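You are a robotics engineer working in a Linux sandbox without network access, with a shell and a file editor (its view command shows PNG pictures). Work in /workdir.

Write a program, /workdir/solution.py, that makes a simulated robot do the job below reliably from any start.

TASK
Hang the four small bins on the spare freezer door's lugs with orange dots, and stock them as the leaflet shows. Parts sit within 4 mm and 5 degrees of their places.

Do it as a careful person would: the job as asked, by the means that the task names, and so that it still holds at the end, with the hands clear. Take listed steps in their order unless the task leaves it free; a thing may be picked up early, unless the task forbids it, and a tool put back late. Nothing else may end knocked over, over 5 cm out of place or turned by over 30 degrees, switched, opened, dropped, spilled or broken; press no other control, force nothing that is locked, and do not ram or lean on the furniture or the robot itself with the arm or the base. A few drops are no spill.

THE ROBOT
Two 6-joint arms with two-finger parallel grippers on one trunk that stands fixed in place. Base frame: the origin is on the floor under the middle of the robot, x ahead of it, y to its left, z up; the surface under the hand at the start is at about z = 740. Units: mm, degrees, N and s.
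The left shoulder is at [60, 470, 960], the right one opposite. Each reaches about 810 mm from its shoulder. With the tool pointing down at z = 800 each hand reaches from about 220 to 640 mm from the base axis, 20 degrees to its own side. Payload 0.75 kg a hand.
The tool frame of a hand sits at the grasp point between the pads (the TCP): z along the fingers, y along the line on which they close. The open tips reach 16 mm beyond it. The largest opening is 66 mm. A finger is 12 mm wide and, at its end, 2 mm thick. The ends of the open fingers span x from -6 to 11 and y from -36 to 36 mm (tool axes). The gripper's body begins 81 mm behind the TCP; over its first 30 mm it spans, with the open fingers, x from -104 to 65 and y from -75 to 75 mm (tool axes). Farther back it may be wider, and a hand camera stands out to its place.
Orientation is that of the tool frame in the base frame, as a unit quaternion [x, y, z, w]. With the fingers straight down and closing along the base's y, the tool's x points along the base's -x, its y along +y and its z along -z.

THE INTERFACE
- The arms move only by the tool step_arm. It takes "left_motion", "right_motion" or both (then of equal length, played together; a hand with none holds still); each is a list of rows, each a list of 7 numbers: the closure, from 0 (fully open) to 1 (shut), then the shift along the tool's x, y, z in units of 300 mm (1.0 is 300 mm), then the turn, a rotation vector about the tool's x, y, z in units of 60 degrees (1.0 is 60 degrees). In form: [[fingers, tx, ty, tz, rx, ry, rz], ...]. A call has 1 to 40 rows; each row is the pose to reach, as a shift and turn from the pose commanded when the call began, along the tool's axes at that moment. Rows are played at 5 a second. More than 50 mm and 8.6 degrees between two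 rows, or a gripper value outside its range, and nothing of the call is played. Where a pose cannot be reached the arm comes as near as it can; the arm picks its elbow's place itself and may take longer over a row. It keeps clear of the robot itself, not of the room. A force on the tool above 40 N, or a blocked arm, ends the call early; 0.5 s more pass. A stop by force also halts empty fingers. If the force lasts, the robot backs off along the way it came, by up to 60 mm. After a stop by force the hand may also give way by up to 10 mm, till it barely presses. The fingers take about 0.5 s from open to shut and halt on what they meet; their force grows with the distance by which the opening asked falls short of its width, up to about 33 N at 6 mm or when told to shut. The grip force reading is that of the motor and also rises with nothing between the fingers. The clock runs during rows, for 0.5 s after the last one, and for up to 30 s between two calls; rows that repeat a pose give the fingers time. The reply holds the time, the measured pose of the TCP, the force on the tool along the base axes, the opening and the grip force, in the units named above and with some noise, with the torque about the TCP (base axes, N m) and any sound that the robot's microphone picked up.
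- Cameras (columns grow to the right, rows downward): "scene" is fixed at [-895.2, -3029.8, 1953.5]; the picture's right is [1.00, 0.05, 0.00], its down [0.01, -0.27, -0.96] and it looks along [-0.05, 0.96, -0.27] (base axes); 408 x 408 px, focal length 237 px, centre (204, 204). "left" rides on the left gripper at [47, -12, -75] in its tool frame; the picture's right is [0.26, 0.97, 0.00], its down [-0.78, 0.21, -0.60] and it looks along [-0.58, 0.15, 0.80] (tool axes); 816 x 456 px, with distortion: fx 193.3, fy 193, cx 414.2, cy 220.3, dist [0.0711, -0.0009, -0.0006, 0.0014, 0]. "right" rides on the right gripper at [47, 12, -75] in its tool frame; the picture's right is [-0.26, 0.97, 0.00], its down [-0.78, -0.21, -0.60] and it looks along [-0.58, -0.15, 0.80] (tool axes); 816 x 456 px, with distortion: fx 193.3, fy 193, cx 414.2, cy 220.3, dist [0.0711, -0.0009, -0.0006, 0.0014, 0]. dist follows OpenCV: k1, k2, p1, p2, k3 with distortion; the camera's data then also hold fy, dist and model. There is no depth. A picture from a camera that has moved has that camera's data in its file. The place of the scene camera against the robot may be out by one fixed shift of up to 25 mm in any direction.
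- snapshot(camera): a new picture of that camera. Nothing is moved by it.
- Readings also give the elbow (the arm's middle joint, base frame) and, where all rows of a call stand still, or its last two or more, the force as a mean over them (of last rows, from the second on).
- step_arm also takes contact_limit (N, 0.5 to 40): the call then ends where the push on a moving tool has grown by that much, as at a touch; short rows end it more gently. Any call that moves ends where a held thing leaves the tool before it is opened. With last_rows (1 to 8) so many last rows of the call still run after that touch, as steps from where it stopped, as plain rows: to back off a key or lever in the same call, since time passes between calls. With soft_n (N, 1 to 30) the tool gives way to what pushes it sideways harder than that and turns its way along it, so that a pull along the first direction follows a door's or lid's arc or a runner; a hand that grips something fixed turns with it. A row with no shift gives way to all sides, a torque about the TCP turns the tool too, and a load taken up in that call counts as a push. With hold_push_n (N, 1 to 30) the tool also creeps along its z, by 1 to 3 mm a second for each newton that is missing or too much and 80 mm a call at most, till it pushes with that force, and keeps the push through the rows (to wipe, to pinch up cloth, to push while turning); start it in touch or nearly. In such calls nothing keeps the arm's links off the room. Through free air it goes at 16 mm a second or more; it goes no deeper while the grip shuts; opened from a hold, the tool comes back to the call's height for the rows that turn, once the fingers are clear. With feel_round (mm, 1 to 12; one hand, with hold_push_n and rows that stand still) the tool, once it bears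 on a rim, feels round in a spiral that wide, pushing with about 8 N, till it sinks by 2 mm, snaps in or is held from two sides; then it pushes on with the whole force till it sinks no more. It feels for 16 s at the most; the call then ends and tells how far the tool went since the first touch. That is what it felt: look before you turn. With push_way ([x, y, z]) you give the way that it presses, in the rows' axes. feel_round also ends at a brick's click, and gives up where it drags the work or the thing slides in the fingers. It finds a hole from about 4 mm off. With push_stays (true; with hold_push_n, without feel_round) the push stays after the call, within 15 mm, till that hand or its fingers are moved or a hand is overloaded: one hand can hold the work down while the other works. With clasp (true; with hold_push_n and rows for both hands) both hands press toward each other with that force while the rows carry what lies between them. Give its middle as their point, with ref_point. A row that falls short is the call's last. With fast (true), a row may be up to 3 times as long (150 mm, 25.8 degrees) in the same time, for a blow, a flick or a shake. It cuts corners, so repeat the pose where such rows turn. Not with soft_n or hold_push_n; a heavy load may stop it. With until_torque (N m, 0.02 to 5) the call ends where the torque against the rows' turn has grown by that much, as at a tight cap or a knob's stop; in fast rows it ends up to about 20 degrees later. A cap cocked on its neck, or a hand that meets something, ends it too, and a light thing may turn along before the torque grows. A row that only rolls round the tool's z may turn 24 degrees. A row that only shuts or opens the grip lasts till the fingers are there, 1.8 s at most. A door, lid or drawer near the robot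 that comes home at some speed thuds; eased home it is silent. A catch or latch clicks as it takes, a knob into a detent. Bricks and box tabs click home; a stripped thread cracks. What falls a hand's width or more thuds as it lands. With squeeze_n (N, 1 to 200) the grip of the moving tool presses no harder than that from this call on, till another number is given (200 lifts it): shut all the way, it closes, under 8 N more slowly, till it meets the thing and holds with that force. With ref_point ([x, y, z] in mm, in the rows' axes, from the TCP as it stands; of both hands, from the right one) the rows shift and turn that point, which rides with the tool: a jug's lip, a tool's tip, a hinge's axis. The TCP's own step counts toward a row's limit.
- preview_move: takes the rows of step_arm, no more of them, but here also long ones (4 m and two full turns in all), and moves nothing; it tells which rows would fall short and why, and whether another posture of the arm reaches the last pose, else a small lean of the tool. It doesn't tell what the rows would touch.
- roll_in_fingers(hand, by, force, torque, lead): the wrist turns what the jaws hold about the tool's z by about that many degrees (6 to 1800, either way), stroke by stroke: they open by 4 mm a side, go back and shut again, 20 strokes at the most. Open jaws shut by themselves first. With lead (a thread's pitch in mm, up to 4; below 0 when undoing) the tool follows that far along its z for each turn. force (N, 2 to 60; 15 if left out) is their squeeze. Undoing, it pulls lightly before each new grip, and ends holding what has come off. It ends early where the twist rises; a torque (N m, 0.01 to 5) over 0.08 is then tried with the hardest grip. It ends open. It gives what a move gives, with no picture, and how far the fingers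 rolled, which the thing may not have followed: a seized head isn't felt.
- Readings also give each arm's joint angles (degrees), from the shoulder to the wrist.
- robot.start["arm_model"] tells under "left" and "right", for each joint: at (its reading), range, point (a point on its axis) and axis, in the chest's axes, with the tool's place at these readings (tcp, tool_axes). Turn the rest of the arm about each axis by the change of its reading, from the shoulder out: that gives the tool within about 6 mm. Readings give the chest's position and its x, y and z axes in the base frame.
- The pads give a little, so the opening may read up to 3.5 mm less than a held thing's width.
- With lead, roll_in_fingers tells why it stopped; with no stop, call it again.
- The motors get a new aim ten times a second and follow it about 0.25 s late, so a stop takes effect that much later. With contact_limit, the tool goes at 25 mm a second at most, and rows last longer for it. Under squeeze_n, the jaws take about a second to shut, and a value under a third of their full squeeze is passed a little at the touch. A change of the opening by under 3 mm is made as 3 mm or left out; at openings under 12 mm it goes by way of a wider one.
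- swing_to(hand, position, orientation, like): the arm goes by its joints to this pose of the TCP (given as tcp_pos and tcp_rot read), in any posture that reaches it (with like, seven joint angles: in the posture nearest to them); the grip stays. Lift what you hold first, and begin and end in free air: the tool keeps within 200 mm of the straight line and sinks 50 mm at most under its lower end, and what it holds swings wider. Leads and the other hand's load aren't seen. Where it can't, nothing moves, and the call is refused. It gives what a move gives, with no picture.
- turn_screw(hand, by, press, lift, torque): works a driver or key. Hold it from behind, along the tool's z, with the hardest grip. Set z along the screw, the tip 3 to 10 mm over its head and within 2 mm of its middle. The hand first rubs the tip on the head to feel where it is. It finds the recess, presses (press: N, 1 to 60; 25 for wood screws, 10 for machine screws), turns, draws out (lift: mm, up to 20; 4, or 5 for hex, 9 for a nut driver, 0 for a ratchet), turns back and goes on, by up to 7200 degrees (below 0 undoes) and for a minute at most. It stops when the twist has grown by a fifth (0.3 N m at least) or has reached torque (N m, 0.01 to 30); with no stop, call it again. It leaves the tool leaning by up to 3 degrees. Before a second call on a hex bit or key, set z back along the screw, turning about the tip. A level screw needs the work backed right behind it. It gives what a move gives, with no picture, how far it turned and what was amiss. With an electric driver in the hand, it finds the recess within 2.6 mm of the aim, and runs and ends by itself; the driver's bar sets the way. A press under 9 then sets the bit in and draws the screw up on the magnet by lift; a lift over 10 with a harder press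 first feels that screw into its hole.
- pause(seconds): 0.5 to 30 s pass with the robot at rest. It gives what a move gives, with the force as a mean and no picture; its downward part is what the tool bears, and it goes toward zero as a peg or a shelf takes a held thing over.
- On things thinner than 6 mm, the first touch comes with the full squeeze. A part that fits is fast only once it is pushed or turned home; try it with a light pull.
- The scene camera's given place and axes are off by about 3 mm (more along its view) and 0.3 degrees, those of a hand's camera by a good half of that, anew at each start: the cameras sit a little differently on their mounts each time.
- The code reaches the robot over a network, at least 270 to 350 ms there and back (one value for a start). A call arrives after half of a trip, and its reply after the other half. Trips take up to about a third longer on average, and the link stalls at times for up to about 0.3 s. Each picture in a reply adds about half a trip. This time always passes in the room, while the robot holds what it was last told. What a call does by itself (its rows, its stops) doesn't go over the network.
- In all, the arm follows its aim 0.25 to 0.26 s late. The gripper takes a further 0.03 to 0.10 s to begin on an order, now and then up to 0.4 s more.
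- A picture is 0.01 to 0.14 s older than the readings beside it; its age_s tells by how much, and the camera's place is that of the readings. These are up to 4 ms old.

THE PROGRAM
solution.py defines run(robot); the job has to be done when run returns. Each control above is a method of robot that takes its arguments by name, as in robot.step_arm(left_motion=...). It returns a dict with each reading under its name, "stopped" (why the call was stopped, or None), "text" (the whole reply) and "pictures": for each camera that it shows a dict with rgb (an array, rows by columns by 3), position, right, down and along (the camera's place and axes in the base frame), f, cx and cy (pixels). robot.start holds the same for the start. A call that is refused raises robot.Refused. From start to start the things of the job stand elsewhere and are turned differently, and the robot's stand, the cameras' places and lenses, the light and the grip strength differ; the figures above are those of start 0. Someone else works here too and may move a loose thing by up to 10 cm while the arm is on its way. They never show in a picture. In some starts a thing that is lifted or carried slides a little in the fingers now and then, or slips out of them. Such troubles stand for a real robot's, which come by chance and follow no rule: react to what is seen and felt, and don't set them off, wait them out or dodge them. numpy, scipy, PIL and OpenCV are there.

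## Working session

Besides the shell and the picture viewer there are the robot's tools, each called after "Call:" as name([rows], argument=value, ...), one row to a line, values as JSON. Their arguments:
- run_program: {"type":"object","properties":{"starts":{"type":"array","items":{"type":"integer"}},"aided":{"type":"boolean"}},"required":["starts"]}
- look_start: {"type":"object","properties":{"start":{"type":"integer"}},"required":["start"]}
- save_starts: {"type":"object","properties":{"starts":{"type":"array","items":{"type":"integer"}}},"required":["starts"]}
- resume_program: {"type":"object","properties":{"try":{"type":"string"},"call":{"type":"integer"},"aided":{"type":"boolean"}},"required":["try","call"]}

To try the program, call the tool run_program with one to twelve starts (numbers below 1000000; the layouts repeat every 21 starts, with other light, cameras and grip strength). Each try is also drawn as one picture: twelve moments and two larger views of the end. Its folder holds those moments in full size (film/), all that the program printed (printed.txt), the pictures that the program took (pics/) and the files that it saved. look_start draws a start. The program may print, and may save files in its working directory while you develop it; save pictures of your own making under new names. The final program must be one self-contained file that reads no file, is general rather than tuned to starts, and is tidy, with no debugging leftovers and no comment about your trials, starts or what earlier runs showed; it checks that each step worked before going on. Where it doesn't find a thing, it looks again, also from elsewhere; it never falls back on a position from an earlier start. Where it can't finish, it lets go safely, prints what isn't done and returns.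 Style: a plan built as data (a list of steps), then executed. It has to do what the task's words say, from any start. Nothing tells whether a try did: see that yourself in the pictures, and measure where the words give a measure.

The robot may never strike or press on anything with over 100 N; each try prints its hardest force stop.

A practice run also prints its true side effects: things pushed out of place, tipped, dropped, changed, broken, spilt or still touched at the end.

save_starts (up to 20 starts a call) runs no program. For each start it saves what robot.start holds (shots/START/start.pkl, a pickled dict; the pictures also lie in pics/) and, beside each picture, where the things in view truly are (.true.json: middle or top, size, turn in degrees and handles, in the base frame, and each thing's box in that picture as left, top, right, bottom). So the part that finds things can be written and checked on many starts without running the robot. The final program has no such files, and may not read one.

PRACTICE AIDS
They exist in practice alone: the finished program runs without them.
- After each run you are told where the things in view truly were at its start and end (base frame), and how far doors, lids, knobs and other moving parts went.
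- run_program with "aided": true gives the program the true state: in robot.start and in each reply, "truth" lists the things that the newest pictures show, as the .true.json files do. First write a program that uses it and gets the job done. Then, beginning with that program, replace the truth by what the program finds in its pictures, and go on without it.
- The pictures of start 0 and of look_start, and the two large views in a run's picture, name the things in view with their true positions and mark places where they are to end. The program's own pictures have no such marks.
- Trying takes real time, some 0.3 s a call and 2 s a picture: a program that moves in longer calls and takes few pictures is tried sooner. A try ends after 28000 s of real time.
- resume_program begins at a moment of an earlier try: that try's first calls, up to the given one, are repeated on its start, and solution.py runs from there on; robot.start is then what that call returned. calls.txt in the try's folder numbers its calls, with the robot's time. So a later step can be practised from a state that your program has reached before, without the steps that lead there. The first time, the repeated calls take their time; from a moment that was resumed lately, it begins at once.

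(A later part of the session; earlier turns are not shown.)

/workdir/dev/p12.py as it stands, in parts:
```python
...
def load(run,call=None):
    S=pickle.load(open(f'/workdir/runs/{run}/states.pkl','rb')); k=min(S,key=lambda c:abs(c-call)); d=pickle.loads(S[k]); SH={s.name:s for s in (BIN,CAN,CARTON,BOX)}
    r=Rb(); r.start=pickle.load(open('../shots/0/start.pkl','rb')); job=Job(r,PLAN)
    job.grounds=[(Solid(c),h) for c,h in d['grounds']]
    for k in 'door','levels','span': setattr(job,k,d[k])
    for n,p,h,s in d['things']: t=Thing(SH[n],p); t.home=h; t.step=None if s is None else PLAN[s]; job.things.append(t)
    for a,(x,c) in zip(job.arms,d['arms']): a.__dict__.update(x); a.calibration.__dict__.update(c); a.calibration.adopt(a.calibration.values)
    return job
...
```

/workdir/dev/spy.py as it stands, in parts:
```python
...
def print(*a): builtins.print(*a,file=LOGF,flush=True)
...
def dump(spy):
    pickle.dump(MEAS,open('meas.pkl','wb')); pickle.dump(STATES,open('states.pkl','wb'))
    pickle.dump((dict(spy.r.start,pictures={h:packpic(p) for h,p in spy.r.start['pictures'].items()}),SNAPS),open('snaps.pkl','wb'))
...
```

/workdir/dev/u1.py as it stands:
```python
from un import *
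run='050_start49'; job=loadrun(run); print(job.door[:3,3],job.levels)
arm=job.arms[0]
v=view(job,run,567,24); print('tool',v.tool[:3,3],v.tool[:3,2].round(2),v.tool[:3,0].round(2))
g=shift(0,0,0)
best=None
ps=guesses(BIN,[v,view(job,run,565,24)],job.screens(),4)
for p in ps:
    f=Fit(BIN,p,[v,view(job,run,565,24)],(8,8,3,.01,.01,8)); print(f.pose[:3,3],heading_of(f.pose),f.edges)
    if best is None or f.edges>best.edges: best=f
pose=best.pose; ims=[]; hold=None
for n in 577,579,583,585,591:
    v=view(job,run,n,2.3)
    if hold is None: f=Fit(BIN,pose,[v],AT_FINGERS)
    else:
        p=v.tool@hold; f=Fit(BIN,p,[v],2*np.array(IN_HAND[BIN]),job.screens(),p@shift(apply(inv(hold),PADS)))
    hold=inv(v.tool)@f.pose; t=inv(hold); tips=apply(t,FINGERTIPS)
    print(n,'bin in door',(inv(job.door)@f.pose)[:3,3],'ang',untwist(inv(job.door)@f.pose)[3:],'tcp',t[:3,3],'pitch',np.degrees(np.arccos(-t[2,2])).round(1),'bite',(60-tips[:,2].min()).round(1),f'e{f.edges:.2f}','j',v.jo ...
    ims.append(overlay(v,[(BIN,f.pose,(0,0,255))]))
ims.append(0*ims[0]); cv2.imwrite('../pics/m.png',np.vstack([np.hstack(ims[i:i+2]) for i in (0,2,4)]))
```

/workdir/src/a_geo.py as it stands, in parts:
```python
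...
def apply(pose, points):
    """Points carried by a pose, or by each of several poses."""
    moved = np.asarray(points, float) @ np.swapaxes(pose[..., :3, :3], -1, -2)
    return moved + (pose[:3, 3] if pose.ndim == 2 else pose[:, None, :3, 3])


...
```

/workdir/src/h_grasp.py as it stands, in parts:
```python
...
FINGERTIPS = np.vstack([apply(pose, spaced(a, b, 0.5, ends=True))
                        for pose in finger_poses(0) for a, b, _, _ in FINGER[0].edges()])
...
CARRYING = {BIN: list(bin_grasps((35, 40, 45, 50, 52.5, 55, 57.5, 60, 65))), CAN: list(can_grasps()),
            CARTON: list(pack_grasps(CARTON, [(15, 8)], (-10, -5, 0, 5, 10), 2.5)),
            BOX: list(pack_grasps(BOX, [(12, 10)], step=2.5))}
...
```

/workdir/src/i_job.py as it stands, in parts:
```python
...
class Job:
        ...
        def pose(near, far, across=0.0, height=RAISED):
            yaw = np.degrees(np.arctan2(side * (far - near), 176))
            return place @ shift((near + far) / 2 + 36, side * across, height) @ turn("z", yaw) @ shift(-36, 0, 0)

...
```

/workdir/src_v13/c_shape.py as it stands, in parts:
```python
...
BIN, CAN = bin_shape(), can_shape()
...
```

View /workdir/pics/m.png

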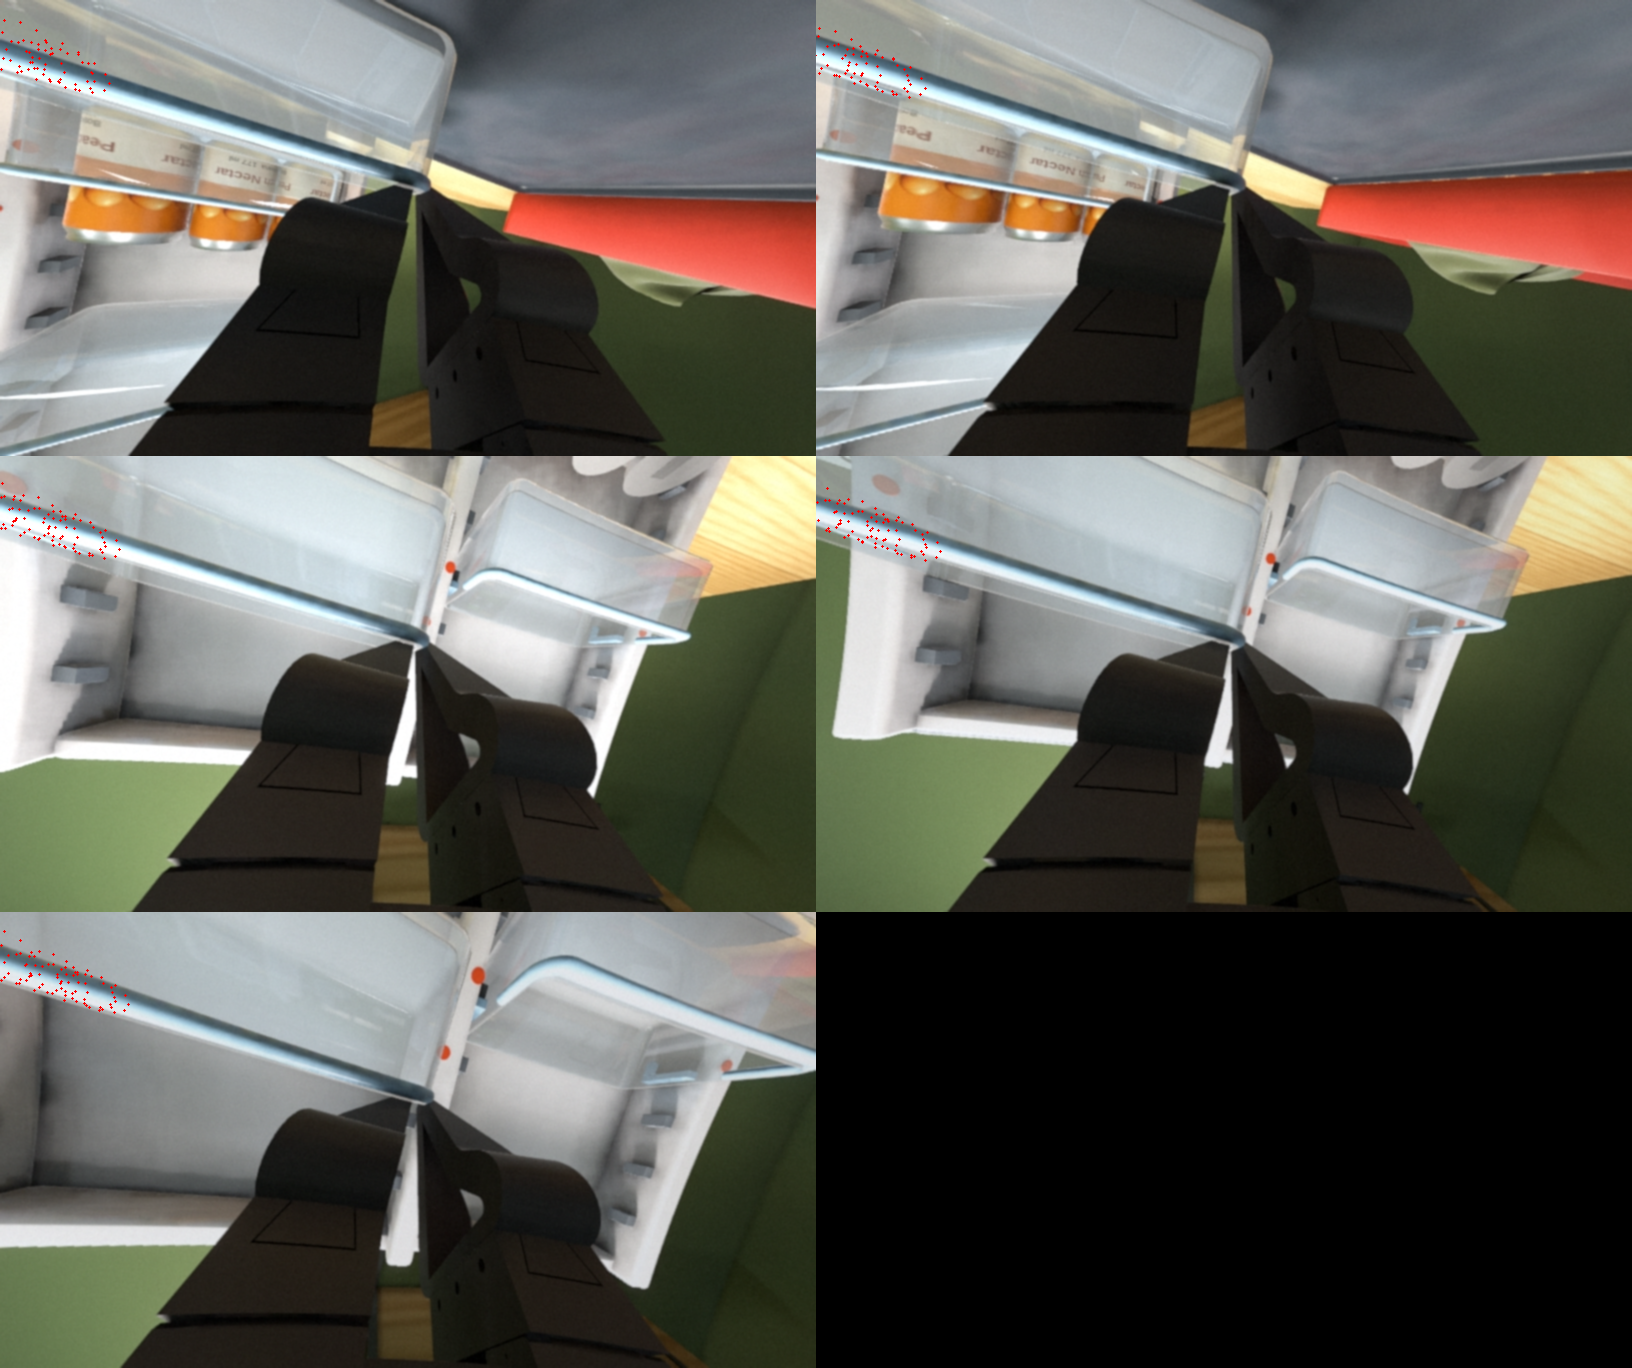

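```bash
cd /workdir/dev; sed -i 's/if best is None or f.edges>best.edges: best=f/if best is None: best=f/' u1.py; python3 u1.py
```

```text
[626. 114. 740.] [[0 4]
 [1 5]]
tool [397.6 309.6 835.8] [ 0.8  0.3 -0.5] [-0.5 -0.2 -0.8]
[475.8 246.5 743.7] 18.740186696067774 0.7334528629893736
[418.  176.6 743.4] -161.70356940622784 0.6426792431678328
[422.4 150.5 744.8] -161.5482727883163 0.7534391981682299
[401.1 224.  743.8] -161.49332022235237 0.6253765395114077
577 bin in door [-142.   134.5    4. ] ang [-0.2  0.  15. ] tcp [-22.3  84.7  68.7] pitch 58.3 bite 7.4 e0.74 j [  41.4   27.1  133.  -103.3   49.2  163.5]
579 bin in door [-146.   139.4   15.9] ang [ 0.9  1.3 14.6] tcp [-26.3  84.8  69.4] pitch 57.6 bite 6.8 e0.66 j [ 41.3  22.7 134.1 -99.1  47.  157.4]
583 bin in door [ -38.7 -105.7  285.1] ang [-0.1  0.8 -0.9] tcp [-30.8  84.8  70.5] pitch 60.2 bite 5.3 e0.69 j [ 49.1  30.2  58.  -50.4  59.4  74.1]
585 bin in door [ -47.4 -109.   295.4] ang [-0.3  1.4 -2. ] tcp [-33.5  85.   71. ] pitch 61.1 bite 4.7 e0.68 j [ 49.8  28.4  59.  -50.1  59.4  73.2]
591 bin in door [  -4.8 -102.9  289.5] ang [ 1.6  4.9 -1.4] tcp [-32.2  85.1  70.2] pitch 64.8 bite 4.8 e0.48 j [ 45.9  37.5  44.1 -46.9  61.   65.5]
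```

View /workdir/pics/m.png

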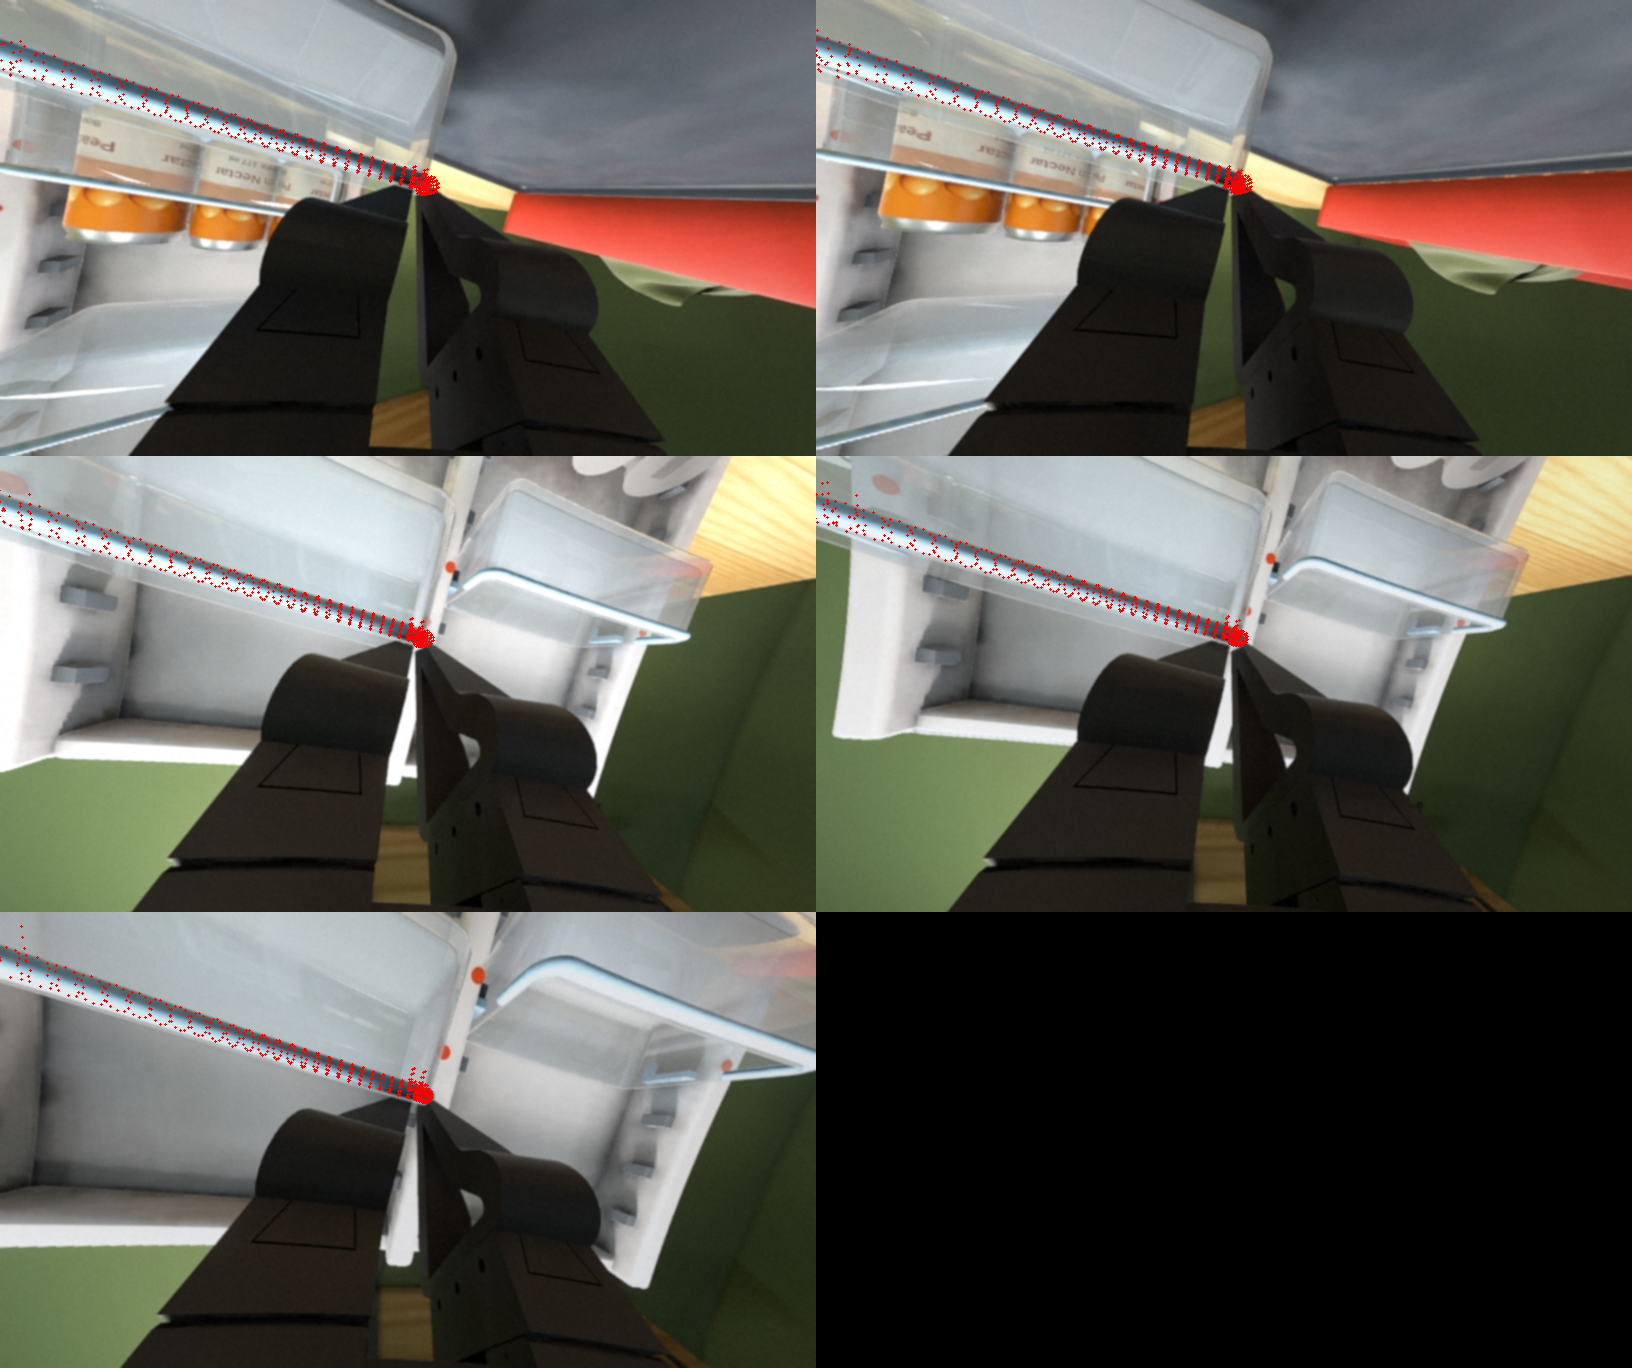

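```bash
cd /workdir; cat > solution.py <<'E'
import pickle
def run(robot):
    pickle.dump(robot.start,open('start.pkl','wb'))
    for t in robot.start.get('truth',[]):
        if 'bin' in t['name']: print(t)
E
cd dev; python3 - <<'E'
from un import *
for g in CARRYING[BIN]:
    if g.pose[1,3]>0: print(np.degrees(np.arccos(-g.pose[2,2])).round(1),'roll',0 if g.pose[2,0]<0 else 180,g.pose[:3,3],'bite',(60-apply(g.pose,FINGERTIPS)[:,2].min()).round(1),'cost',round(g.cost,1))
E
cd ..; for f in runs/04[679]_start*/log.txt; do awk -v f=$f '/^# hang the upper right/{p=1} /^# stand the box/{p=0} p&&/move/{l=$0} END{print substr(f,6,11), l}' $f; done
```

```text
35.0 roll 0 [-11.3  86.8  58.5] bite 19.8 cost 1.5
35.0 roll 180 [-17.   86.8  59.2] bite 15.0 cost 0.0
40.0 roll 0 [-12.3  86.8  61. ] bite 17.0 cost 2.2
40.0 roll 180 [-17.7  86.8  60.8] bite 12.8 cost 0.8
45.0 roll 0 [-11.7  86.8  61.2] bite 16.4 cost 3.0
45.0 roll 180 [-16.7  86.8  61.2] bite 11.5 cost 2.2
50.0 roll 0 [-11.   86.8  62. ] bite 15.2 cost 3.8
50.0 roll 180 [-15.5  86.8  61.8] bite 10.1 cost 4.8
52.5 roll 0 [-10.7  86.8  62.2] bite 14.6 cost 4.1
52.5 roll 180 [-14.9  86.8  62. ] bite 9.3 cost 6.7
55.0 roll 0 [-10.3  86.8  62.8] bite 13.8 cost 4.5
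55.0 roll 180 [-14.3  86.8  62.5] bite 8.3 cost 9.6
57.5 roll 0 [-10.6  86.8  63.8] bite 12.4 cost 5.0
57.5 roll 180 [-14.3  86.8  63. ] bite 7.3 cost 13.2
60.0 roll 0 [-10.9  86.8  64.8] bite 11.0 cost 6.4
60.0 roll 180 [-14.4  86.8  63.8] bite 6.0 cost 18.5
65.0 roll 0 [-11.3  86.8  66.8] bite 8.2 cost 13.0
65.0 roll 180 [-14.3  86.8  65. ] bite 3.6 cost 31.2
046_start10 
046_start13   move left v-13.6 from[439. 238.] hd20 tcp[-11.  87.  65.] z[ 0.9  0.  -0.5] x[-0.5  0.  -0.9]
046_start18   move right v-12.5 from[620.  13.] hd-8 tcp[-11. -87.  65.] z[ 0.9  0.  -0.5] x[-0.5  0.  -0.9]
046_start19   move left v-12.0 from[468. 237.] hd20 tcp[-11.  87.  64.] z[ 0.8  0.  -0.5] x[-0.5  0.  -0.8]
046_start2/   move left v-13.4 from[456. 238.] hd20 tcp[-11.  87.  65.] z[ 0.9  0.  -0.5] x[-0.5  0.  -0.9]
046_start6/   move left v-14.1 from[468. 238.] hd20 tcp[-11.  87.  65.] z[ 0.9  0.  -0.5] x[-0.5  0.  -0.9]
047_start21   move left v-14.0 from[454. 238.] hd21 tcp[-11.  87.  65.] z[ 0.9  0.  -0.5] x[-0.5  0.  -0.9]
047_start22   move left v-15.2 from[441. 239.] hd17 tcp[-11.  87.  65.] z[ 0.9  0.  -0.5] x[-0.5  0.  -0.9]
047_start23   move left v-11.6 from[415. -80.] hd0 tcp[-11.  87.  65.] z[ 0.9  0.  -0.5] x[-0.5  0.  -0.9]
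047_start24 
047_start25   move right v-9.6 from[620.  15.] hd-9 tcp[-11. -87.  65.] z[ 0.9  0.  -0.5] x[-0.5  0.  -0.9]
047_start26   move left v-13.6 from[470. 239.] hd18 tcp[-11.  87.  65.] z[ 0.9  0.  -0.5] x[-0.5  0.  -0.9]
047_start27   move left v-16.4 from[443. 238.] hd17 tcp[-11.  87.  65.] z[ 0.9  0.  -0.5] x[-0.5  0.  -0.9]
047_start28   move left v-14.0 from[479. 250.] hd17 tcp[-11.  87.  64.] z[ 0.8  0.  -0.5] x[-0.5  0.  -0.8]
047_start29   move left v-10.2 from[416. -81.] hd0 tcp[-11.  87.  64.] z[ 0.8  0.  -0.5] x[-0.5  0.  -0.8]
047_start30   move left v-13.1 from[452. 238.] hd20 tcp[-11.  87.  64.] z[ 0.8  0.  -0.5] x[-0.5  0.  -0.8]
047_start31   move left v-8.9 from[468. 290.] hd19 tcp[-17.  87.  61.] z[ 0.7  0.  -0.7] x[0.7 0.  0.7]
047_start38   move left v-11.4 from[439. 237.] hd19 tcp[-11.  87.  64.] z[ 0.8  0.  -0.5] x[-0.5  0.  -0.8]
049_start32   move left v-13.1 from[469. 239.] hd18 tcp[-11.  87.  65.] z[ 0.9  0.  -0.5] x[-0.5  0.  -0.9]
049_start33   move left v-12.2 from[464. 252.] hd19 tcp[-11.  87.  65.] z[ 0.9  0.  -0.5] x[-0.5  0.  -0.9]
049_start34   move left v-19.0 from[629.   9.] hd1 tcp[-11.  87.  64.] z[ 0.8  0.  -0.5] x[-0.5  0.  -0.8]
049_start35   move left v-11.7 from[468. 236.] hd20 tcp[-11.  87.  64.] z[ 0.8  0.  -0.5] x[-0.5  0.  -0.8]
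049_start36   move left v-12.0 from[469. 261.] hd20 tcp[-11.  87.  64.] z[ 0.8  0.  -0.5] x[-0.5  0.  -0.8]
049_start37   move left v-12.1 from[475. 255.] hd21 tcp[-11.  87.  64.] z[ 0.8  0.  -0.5] x[-0.5  0.  -0.8]
049_start39   move left v-10.3 from[437. 238.] hd21 tcp[-11.  87.  64.] z[ 0.8  0.  -0.5] x[-0.5  0.  -0.8]
049_start40   move left v-12.5 from[453. 237.] hd19 tcp[-11.  87.  65.] z[ 0.9  0.  -0.5] x[-0.5  0.  -0.9]
049_start43   move left v-10.9 from[416. -62.] hd0 tcp[-11.  87.  65.] z[ 0.9  0.  -0.5] x[-0.5  0.  -0.9]
049_start45   move left v-12.3 from[437. 238.] hd21 tcp[-11.  87.  64.] z[ 0.8  0.  -0.5] x[-0.5  0.  -0.8]
049_start46   move left v-11.1 from[438. 237.] hd21 tcp[-11.  87.  64.] z[ 0.8  0.  -0.5] x[-0.5  0.  -0.8]
049_start47   move left v-12.5 from[468. 239.] hd20 tcp[-11.  87.  65.] z[ 0.9  0.  -0.5] x[-0.5  0.  -0.9]
```

Call:
resume_program(try="050_start49", call=535, aided=true)

```text
start 49: the program ran to its end; ended at 1326 s after 0 calls; force stops 0; side effects: mini bin is still touched; picture: runs/053_start49/film.png
truly, at the start (base frame, mm): small door bin middle [390.0, 439.0, 774.0], turned -89.0 degrees; small door bin middle [393.0, 227.0, 774.0], turned -89.0 degrees; small door bin middle [496.0, 441.0, 774.0], turned -89.0 degrees; small door bin middle [499.0, 229.0, 774.0], turned -89.0 degrees; peach nectar can middle [399.0, 35.0, 793.0], turned -110.0 degrees; peach nectar can middle [399.0, -49.0, 793.0], turned -85.0 degrees; peach nectar can middle [601.0, -211.0, 789.0], turned -89.0 degrees; lemon ice carton middle [398.0, -218.0, 790.0], turned 160.0 degrees; lemon ice carton middle [488.0, -199.0, 790.0], turned 98.0 degrees; freeze pop box middle [499.0, -35.0, 793.0], turned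 -88.0 degrees; blue t-shirt middle [490.0, -495.0, 779.0], its own corners (two of the hem, then the upper outer ends) [[409.0, -490.0, 746.0], [485.0, -472.0, 745.0], [506.0, -593.0, 745.0], [429.0, -422.0, 747.0]], the middle of its top edge [582.0, -548.0, 746.0], 17% lying open; white tub middle [481.0, -505.0, 777.0], turned -90.0 degrees
truly, at the end (base frame, mm): small door bin middle [612.0, 10.0, 1061.0], turned -95.0 degrees; small door bin middle [627.0, 7.0, 867.0], turned -90.0 degrees; small door bin middle [628.0, 221.0, 1002.0], turned -90.0 degrees; peach nectar can middle [625.0, 278.0, 845.0], turned -78.0 degrees; lemon ice carton middle [629.0, -34.0, 887.0], turned 90.0 degrees; freeze pop box middle [499.0, -35.0, 793.0], turned -88.0 degrees; spare freezer door middle [685.0, 116.0, 981.0], turned -90.0 degrees; blue t-shirt middle [490.0, -495.0, 779.0], its own corners (two of the hem, then the upper outer ends) [[409.0, -490.0, 746.0], [485.0, -472.0, 745.0], [506.0, -593.0, 745.0], [429.0, -422.0, 747.0]], the middle of its top edge [582.0, -548.0, 746.0], 17% lying open; white tub middle [481.0, -505.0, 777.0], turned -90.0 degrees; stock tray middle [451.0, -105.0, 747.0], turned -90.0 degrees
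{'name': 'small door bin', 'centre': [612.0, 10.0, 1061.0], 'size': [193.0, 84.0, 60.0], 'yaw': -95.0, 'tilt': 6, 'foot_top_z': [1025.0, 1096.0]}
{'name': 'small door bin', 'centre': [627.0, 7.0, 867.0], 'size': [193.0, 84.0, 60.0], 'yaw': -90.0, 'tilt': 2, 'foot_top_z': [835.0, 898.0]}
{'name': 'small door bin', 'centre': [628.0, 221.0, 1002.0], 'size': [193.0, 84.0, 60.0], 'yaw': -90.0, 'tilt': 1, 'foot_top_z': [971.0, 1033.0]}
{'name': 'small door bin', 'centre': [627.0, 222.0, 822.0], 'size': [193.0, 84.0, 60.0], 'yaw': -90.0, 'tilt': 2, 'foot_top_z': [790.0, 853.0]}
```

```bash
cd /workdir; python3 -c "
import json
for c in 'scene','left','right':
    d=json.load(open(f'shots/50/pics/000_{c}.true.json'))
    for t in (d if isinstance(d,list) else d.get('things')): print(c,t)
" | cut -c1-330 | head -30; cat dev/fin.py; ls; ls dev | wc -l
```

```text
scene {'name': 'small door bin', 'centre': [387.0, 423.0, 774.0], 'size': [193.0, 84.0, 60.0], 'yaw': -89.0, 'tilt': 0, 'foot_top_z': [744.0, 804.0]}
scene {'name': 'small door bin', 'centre': [392.0, 211.0, 774.0], 'size': [193.0, 84.0, 60.0], 'yaw': -89.0, 'tilt': 0, 'foot_top_z': [744.0, 804.0], 'box': [266, 263, 286, 272]}
scene {'name': 'small door bin', 'centre': [493.0, 426.0, 774.0], 'size': [193.0, 84.0, 60.0], 'yaw': -89.0, 'tilt': 0, 'foot_top_z': [744.0, 804.0], 'box': [258, 258, 277, 267]}
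scene {'name': 'small door bin', 'centre': [498.0, 214.0, 774.0], 'size': [193.0, 84.0, 60.0], 'yaw': -89.0, 'tilt': 0, 'foot_top_z': [744.0, 804.0]}
scene {'name': 'peach nectar can', 'centre': [399.0, 35.0, 793.0], 'size': [52.0, 52.0, 98.0], 'yaw': -110.0, 'tilt': 0, 'foot_top_z': [744.0, 842.0], 'box': [288, 263, 295, 274]}
scene {'name': 'peach nectar can', 'centre': [399.0, -49.0, 793.0], 'size': [52.0, 52.0, 98.0], 'yaw': -85.0, 'tilt': 0, 'foot_top_z': [744.0, 842.0], 'box': [296, 265, 302, 276]}
scene {'name': 'peach nectar can', 'centre': [399.0, -133.0, 793.0], 'size': [52.0, 52.0, 98.0], 'yaw': -60.0, 'tilt': 0, 'foot_top_z': [744.0, 842.0]}
scene {'name': 'lemon ice carton', 'centre': [399.0, -233.0, 790.0], 'size': [76.0, 42.0, 92.0], 'yaw': -87.0, 'tilt': 0, 'foot_top_z': [744.0, 836.0]}
scene {'name': 'lemon ice carton', 'centre': [499.0, -209.0, 790.0], 'size': [76.0, 42.0, 92.0], 'yaw': -92.0, 'tilt': 0, 'foot_top_z': [744.0, 836.0], 'box': [319, 267, 328, 281]}
scene {'name': 'freeze pop box', 'centre': [499.0, -35.0, 793.0], 'size': [158.0, 46.0, 98.0], 'yaw': -88.0, 'tilt': 0, 'foot_top_z': [744.0, 842.0], 'box': [297, 262, 306, 275]}
scene {'name': 'blue t-shirt', 'centre': [490.0, -495.0, 779.0], 'corners': [[381.0, -427.0, 748.0], [462.0, -595.0, 750.0], [590.0, -559.0, 752.0], [528.0, -410.0, 754.0]], 'top_z': 872.0, 'own_corners': [[409.0, -490.0, 746.0], [485.0, -472.0, 745.0], [506.0, -593.0, 745.0], [429.0, -422.0, 747.0]], 'lies_open': 0.17, 'neck': 
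scene {'name': 'white tub', 'centre': [481.0, -505.0, 777.0], 'size': [300.0, 230.0, 75.0], 'yaw': -90.0, 'tilt': 0, 'foot_top_z': [740.0, 815.0], 'box': [328, 273, 378, 295]}
left {'name': 'small door bin', 'centre': [387.0, 423.0, 774.0], 'size': [193.0, 84.0, 60.0], 'yaw': -89.0, 'tilt': 0, 'foot_top_z': [744.0, 804.0], 'box': [441, 133, 526, 184]}
left {'name': 'small door bin', 'centre': [392.0, 211.0, 774.0], 'size': [193.0, 84.0, 60.0], 'yaw': -89.0, 'tilt': 0, 'foot_top_z': [744.0, 804.0], 'box': [356, 116, 440, 171]}
left {'name': 'small door bin', 'centre': [493.0, 426.0, 774.0], 'size': [193.0, 84.0, 60.0], 'yaw': -89.0, 'tilt': 0, 'foot_top_z': [744.0, 804.0], 'box': [432, 174, 503, 212]}
left {'name': 'small door bin', 'centre': [498.0, 214.0, 774.0], 'size': [193.0, 84.0, 60.0], 'yaw': -89.0, 'tilt': 0, 'foot_top_z': [744.0, 804.0], 'box': [356, 161, 429, 206]}
left {'name': 'peach nectar can', 'centre': [399.0, 35.0, 793.0], 'size': [52.0, 52.0, 98.0], 'yaw': -110.0, 'tilt': 0, 'foot_top_z': [744.0, 842.0], 'box': [295, 113, 337, 151]}
left {'name': 'peach nectar can', 'centre': [399.0, -49.0, 793.0], 'size': [52.0, 52.0, 98.0], 'yaw': -85.0, 'tilt': 0, 'foot_top_z': [744.0, 842.0], 'box': [243, 101, 298, 142]}
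left {'name': 'peach nectar can', 'centre': [399.0, -133.0, 793.0], 'size': [52.0, 52.0, 98.0], 'yaw': -60.0, 'tilt': 0, 'foot_top_z': [744.0, 842.0], 'box': [180, 86, 254, 130]}
left {'name': 'lemon ice carton', 'centre': [399.0, -233.0, 790.0], 'size': [76.0, 42.0, 92.0], 'yaw': -87.0, 'tilt': 0, 'foot_top_z': [744.0, 836.0], 'box': [74, 62, 202, 115]}
left {'name': 'lemon ice carton', 'centre': [499.0, -209.0, 790.0], 'size': [76.0, 42.0, 92.0], 'yaw': -92.0, 'tilt': 0, 'foot_top_z': [744.0, 836.0], 'box': [145, 127, 239, 171]}
left {'name': 'freeze pop box', 'centre': [499.0, -35.0, 793.0], 'size': [158.0, 46.0, 98.0], 'yaw': -88.0, 'tilt': 0, 'foot_top_z': [744.0, 842.0], 'box': [233, 144, 332, 171]}
left {'name': 'blue t-shirt', 'centre': [490.0, -495.0, 779.0], 'corners': [[381.0, -427.0, 748.0], [462.0, -595.0, 750.0], [590.0, -559.0, 752.0], [528.0, -410.0, 754.0]], 'top_z': 872.0, 'own_corners': [[409.0, -490.0, 746.0], [485.0, -472.0, 745.0], [506.0, -593.0, 745.0], [429.0, -422.0, 747.0]], 'lies_open': 0.17, 'neck': [
left {'name': 'white tub', 'centre': [481.0, -505.0, 777.0], 'size': [300.0, 230.0, 75.0], 'yaw': -90.0, 'tilt': 0, 'foot_top_z': [740.0, 815.0], 'box': [-135, -22, 149, 167]}
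right {'name': 'small door bin', 'centre': [387.0, 423.0, 774.0], 'size': [193.0, 84.0, 60.0], 'yaw': -89.0, 'tilt': 0, 'foot_top_z': [744.0, 804.0]}
right {'name': 'small door bin', 'centre': [392.0, 211.0, 774.0], 'size': [193.0, 84.0, 60.0], 'yaw': -89.0, 'tilt': 0, 'foot_top_z': [744.0, 804.0], 'box': [783, -30, 973, 87]}
right {'name': 'small door bin', 'centre': [493.0, 426.0, 774.0], 'size': [193.0, 84.0, 60.0], 'yaw': -89.0, 'tilt': 0, 'foot_top_z': [744.0, 804.0], 'box': [909, 60, 959, 107]}
right {'name': 'small door bin', 'centre': [498.0, 214.0, 774.0], 'size': [193.0, 84.0, 60.0], 'yaw': -89.0, 'tilt': 0, 'foot_top_z': [744.0, 804.0], 'box': [731, 57, 960, 144]}
right {'name': 'peach nectar can', 'centre': [399.0, 35.0, 793.0], 'size': [52.0, 52.0, 98.0], 'yaw': -110.0, 'tilt': 0, 'foot_top_z': [744.0, 842.0], 'box': [688, 50, 828, 106]}
right {'name': 'peach nectar can', 'centre': [399.0, -49.0, 793.0], 'size': [52.0, 52.0, 98.0], 'yaw': -85.0, 'tilt': 0, 'foot_top_z': [744.0, 842.0], 'box': [627, 74, 732, 122]}
# final true places from the last snapshots that showed each thing on the door
import sys,glob,pickle,numpy as np
np.set_printoptions(suppress=True,precision=1,linewidth=200)
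N={'small door bin':'bin','peach nectar can':'can','lemon ice carton':'carton','freeze pop box':'box'}
for run in sorted(r for a in sys.argv[1:] for r in glob.glob(f'../runs/{a}*')):
    st,S=pickle.load(open(run+'/snaps.pkl','rb'))
    dy=[x['centre'][1] for s in S for x in s['truth'] or [] if x['name']=='spare freezer door'][0]-116
    T=[('bin',223.5,822),('bin',8.5,867),('can',280.5,845),('can',223.5,845),('can',166.5,845),('carton',50.5,887),('carton',-33.5,887),('bin',223.5,1002),('bin',8.5,1047),('box',223.5,1025)]
    got={}
    for s in S:
        for x in s['truth'] or []:
            c=np.array(x['centre'])-[0,dy,0] if x['name'] in N else None
            for k,(n,y,z) in enumerate(T):
                if c is not None and N[x['name']]==n and abs(c[0]-628)<15 and abs(c[1]-y)<15 and abs(c[2]-z)<6: got[k]=c-[628.4 if n!='bin' else 627.5,y,z]
    out=[]
    for k,(n,y,z) in enumerate(T):
        if k not in got: out.append('  --  '); continue
        e=got[k][:2]
        if n=='bin': out.append(f'[{e[0]:+.0f} {e[1]:+.1f}]'); continue
        b=got[{'can':0,'carton':1,'box':7}[n]][:2]
        r=e+[1.8,0]-b*[0,1]
        out.append(f'({e[0]:+.1f} {e[1]:+.1f} a{np.hypot(*e):.1f} r{np.hypot(*r):.1f})')
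    print(run.split('start')[1].rjust(3),*out)
dev
pics
runs
shots
sol_final_v1.py
solution.py
src
src_v10
src_v11
src_v12
src_v13
src_v6
src_v7
src_v8
src_v9
start0
141
```

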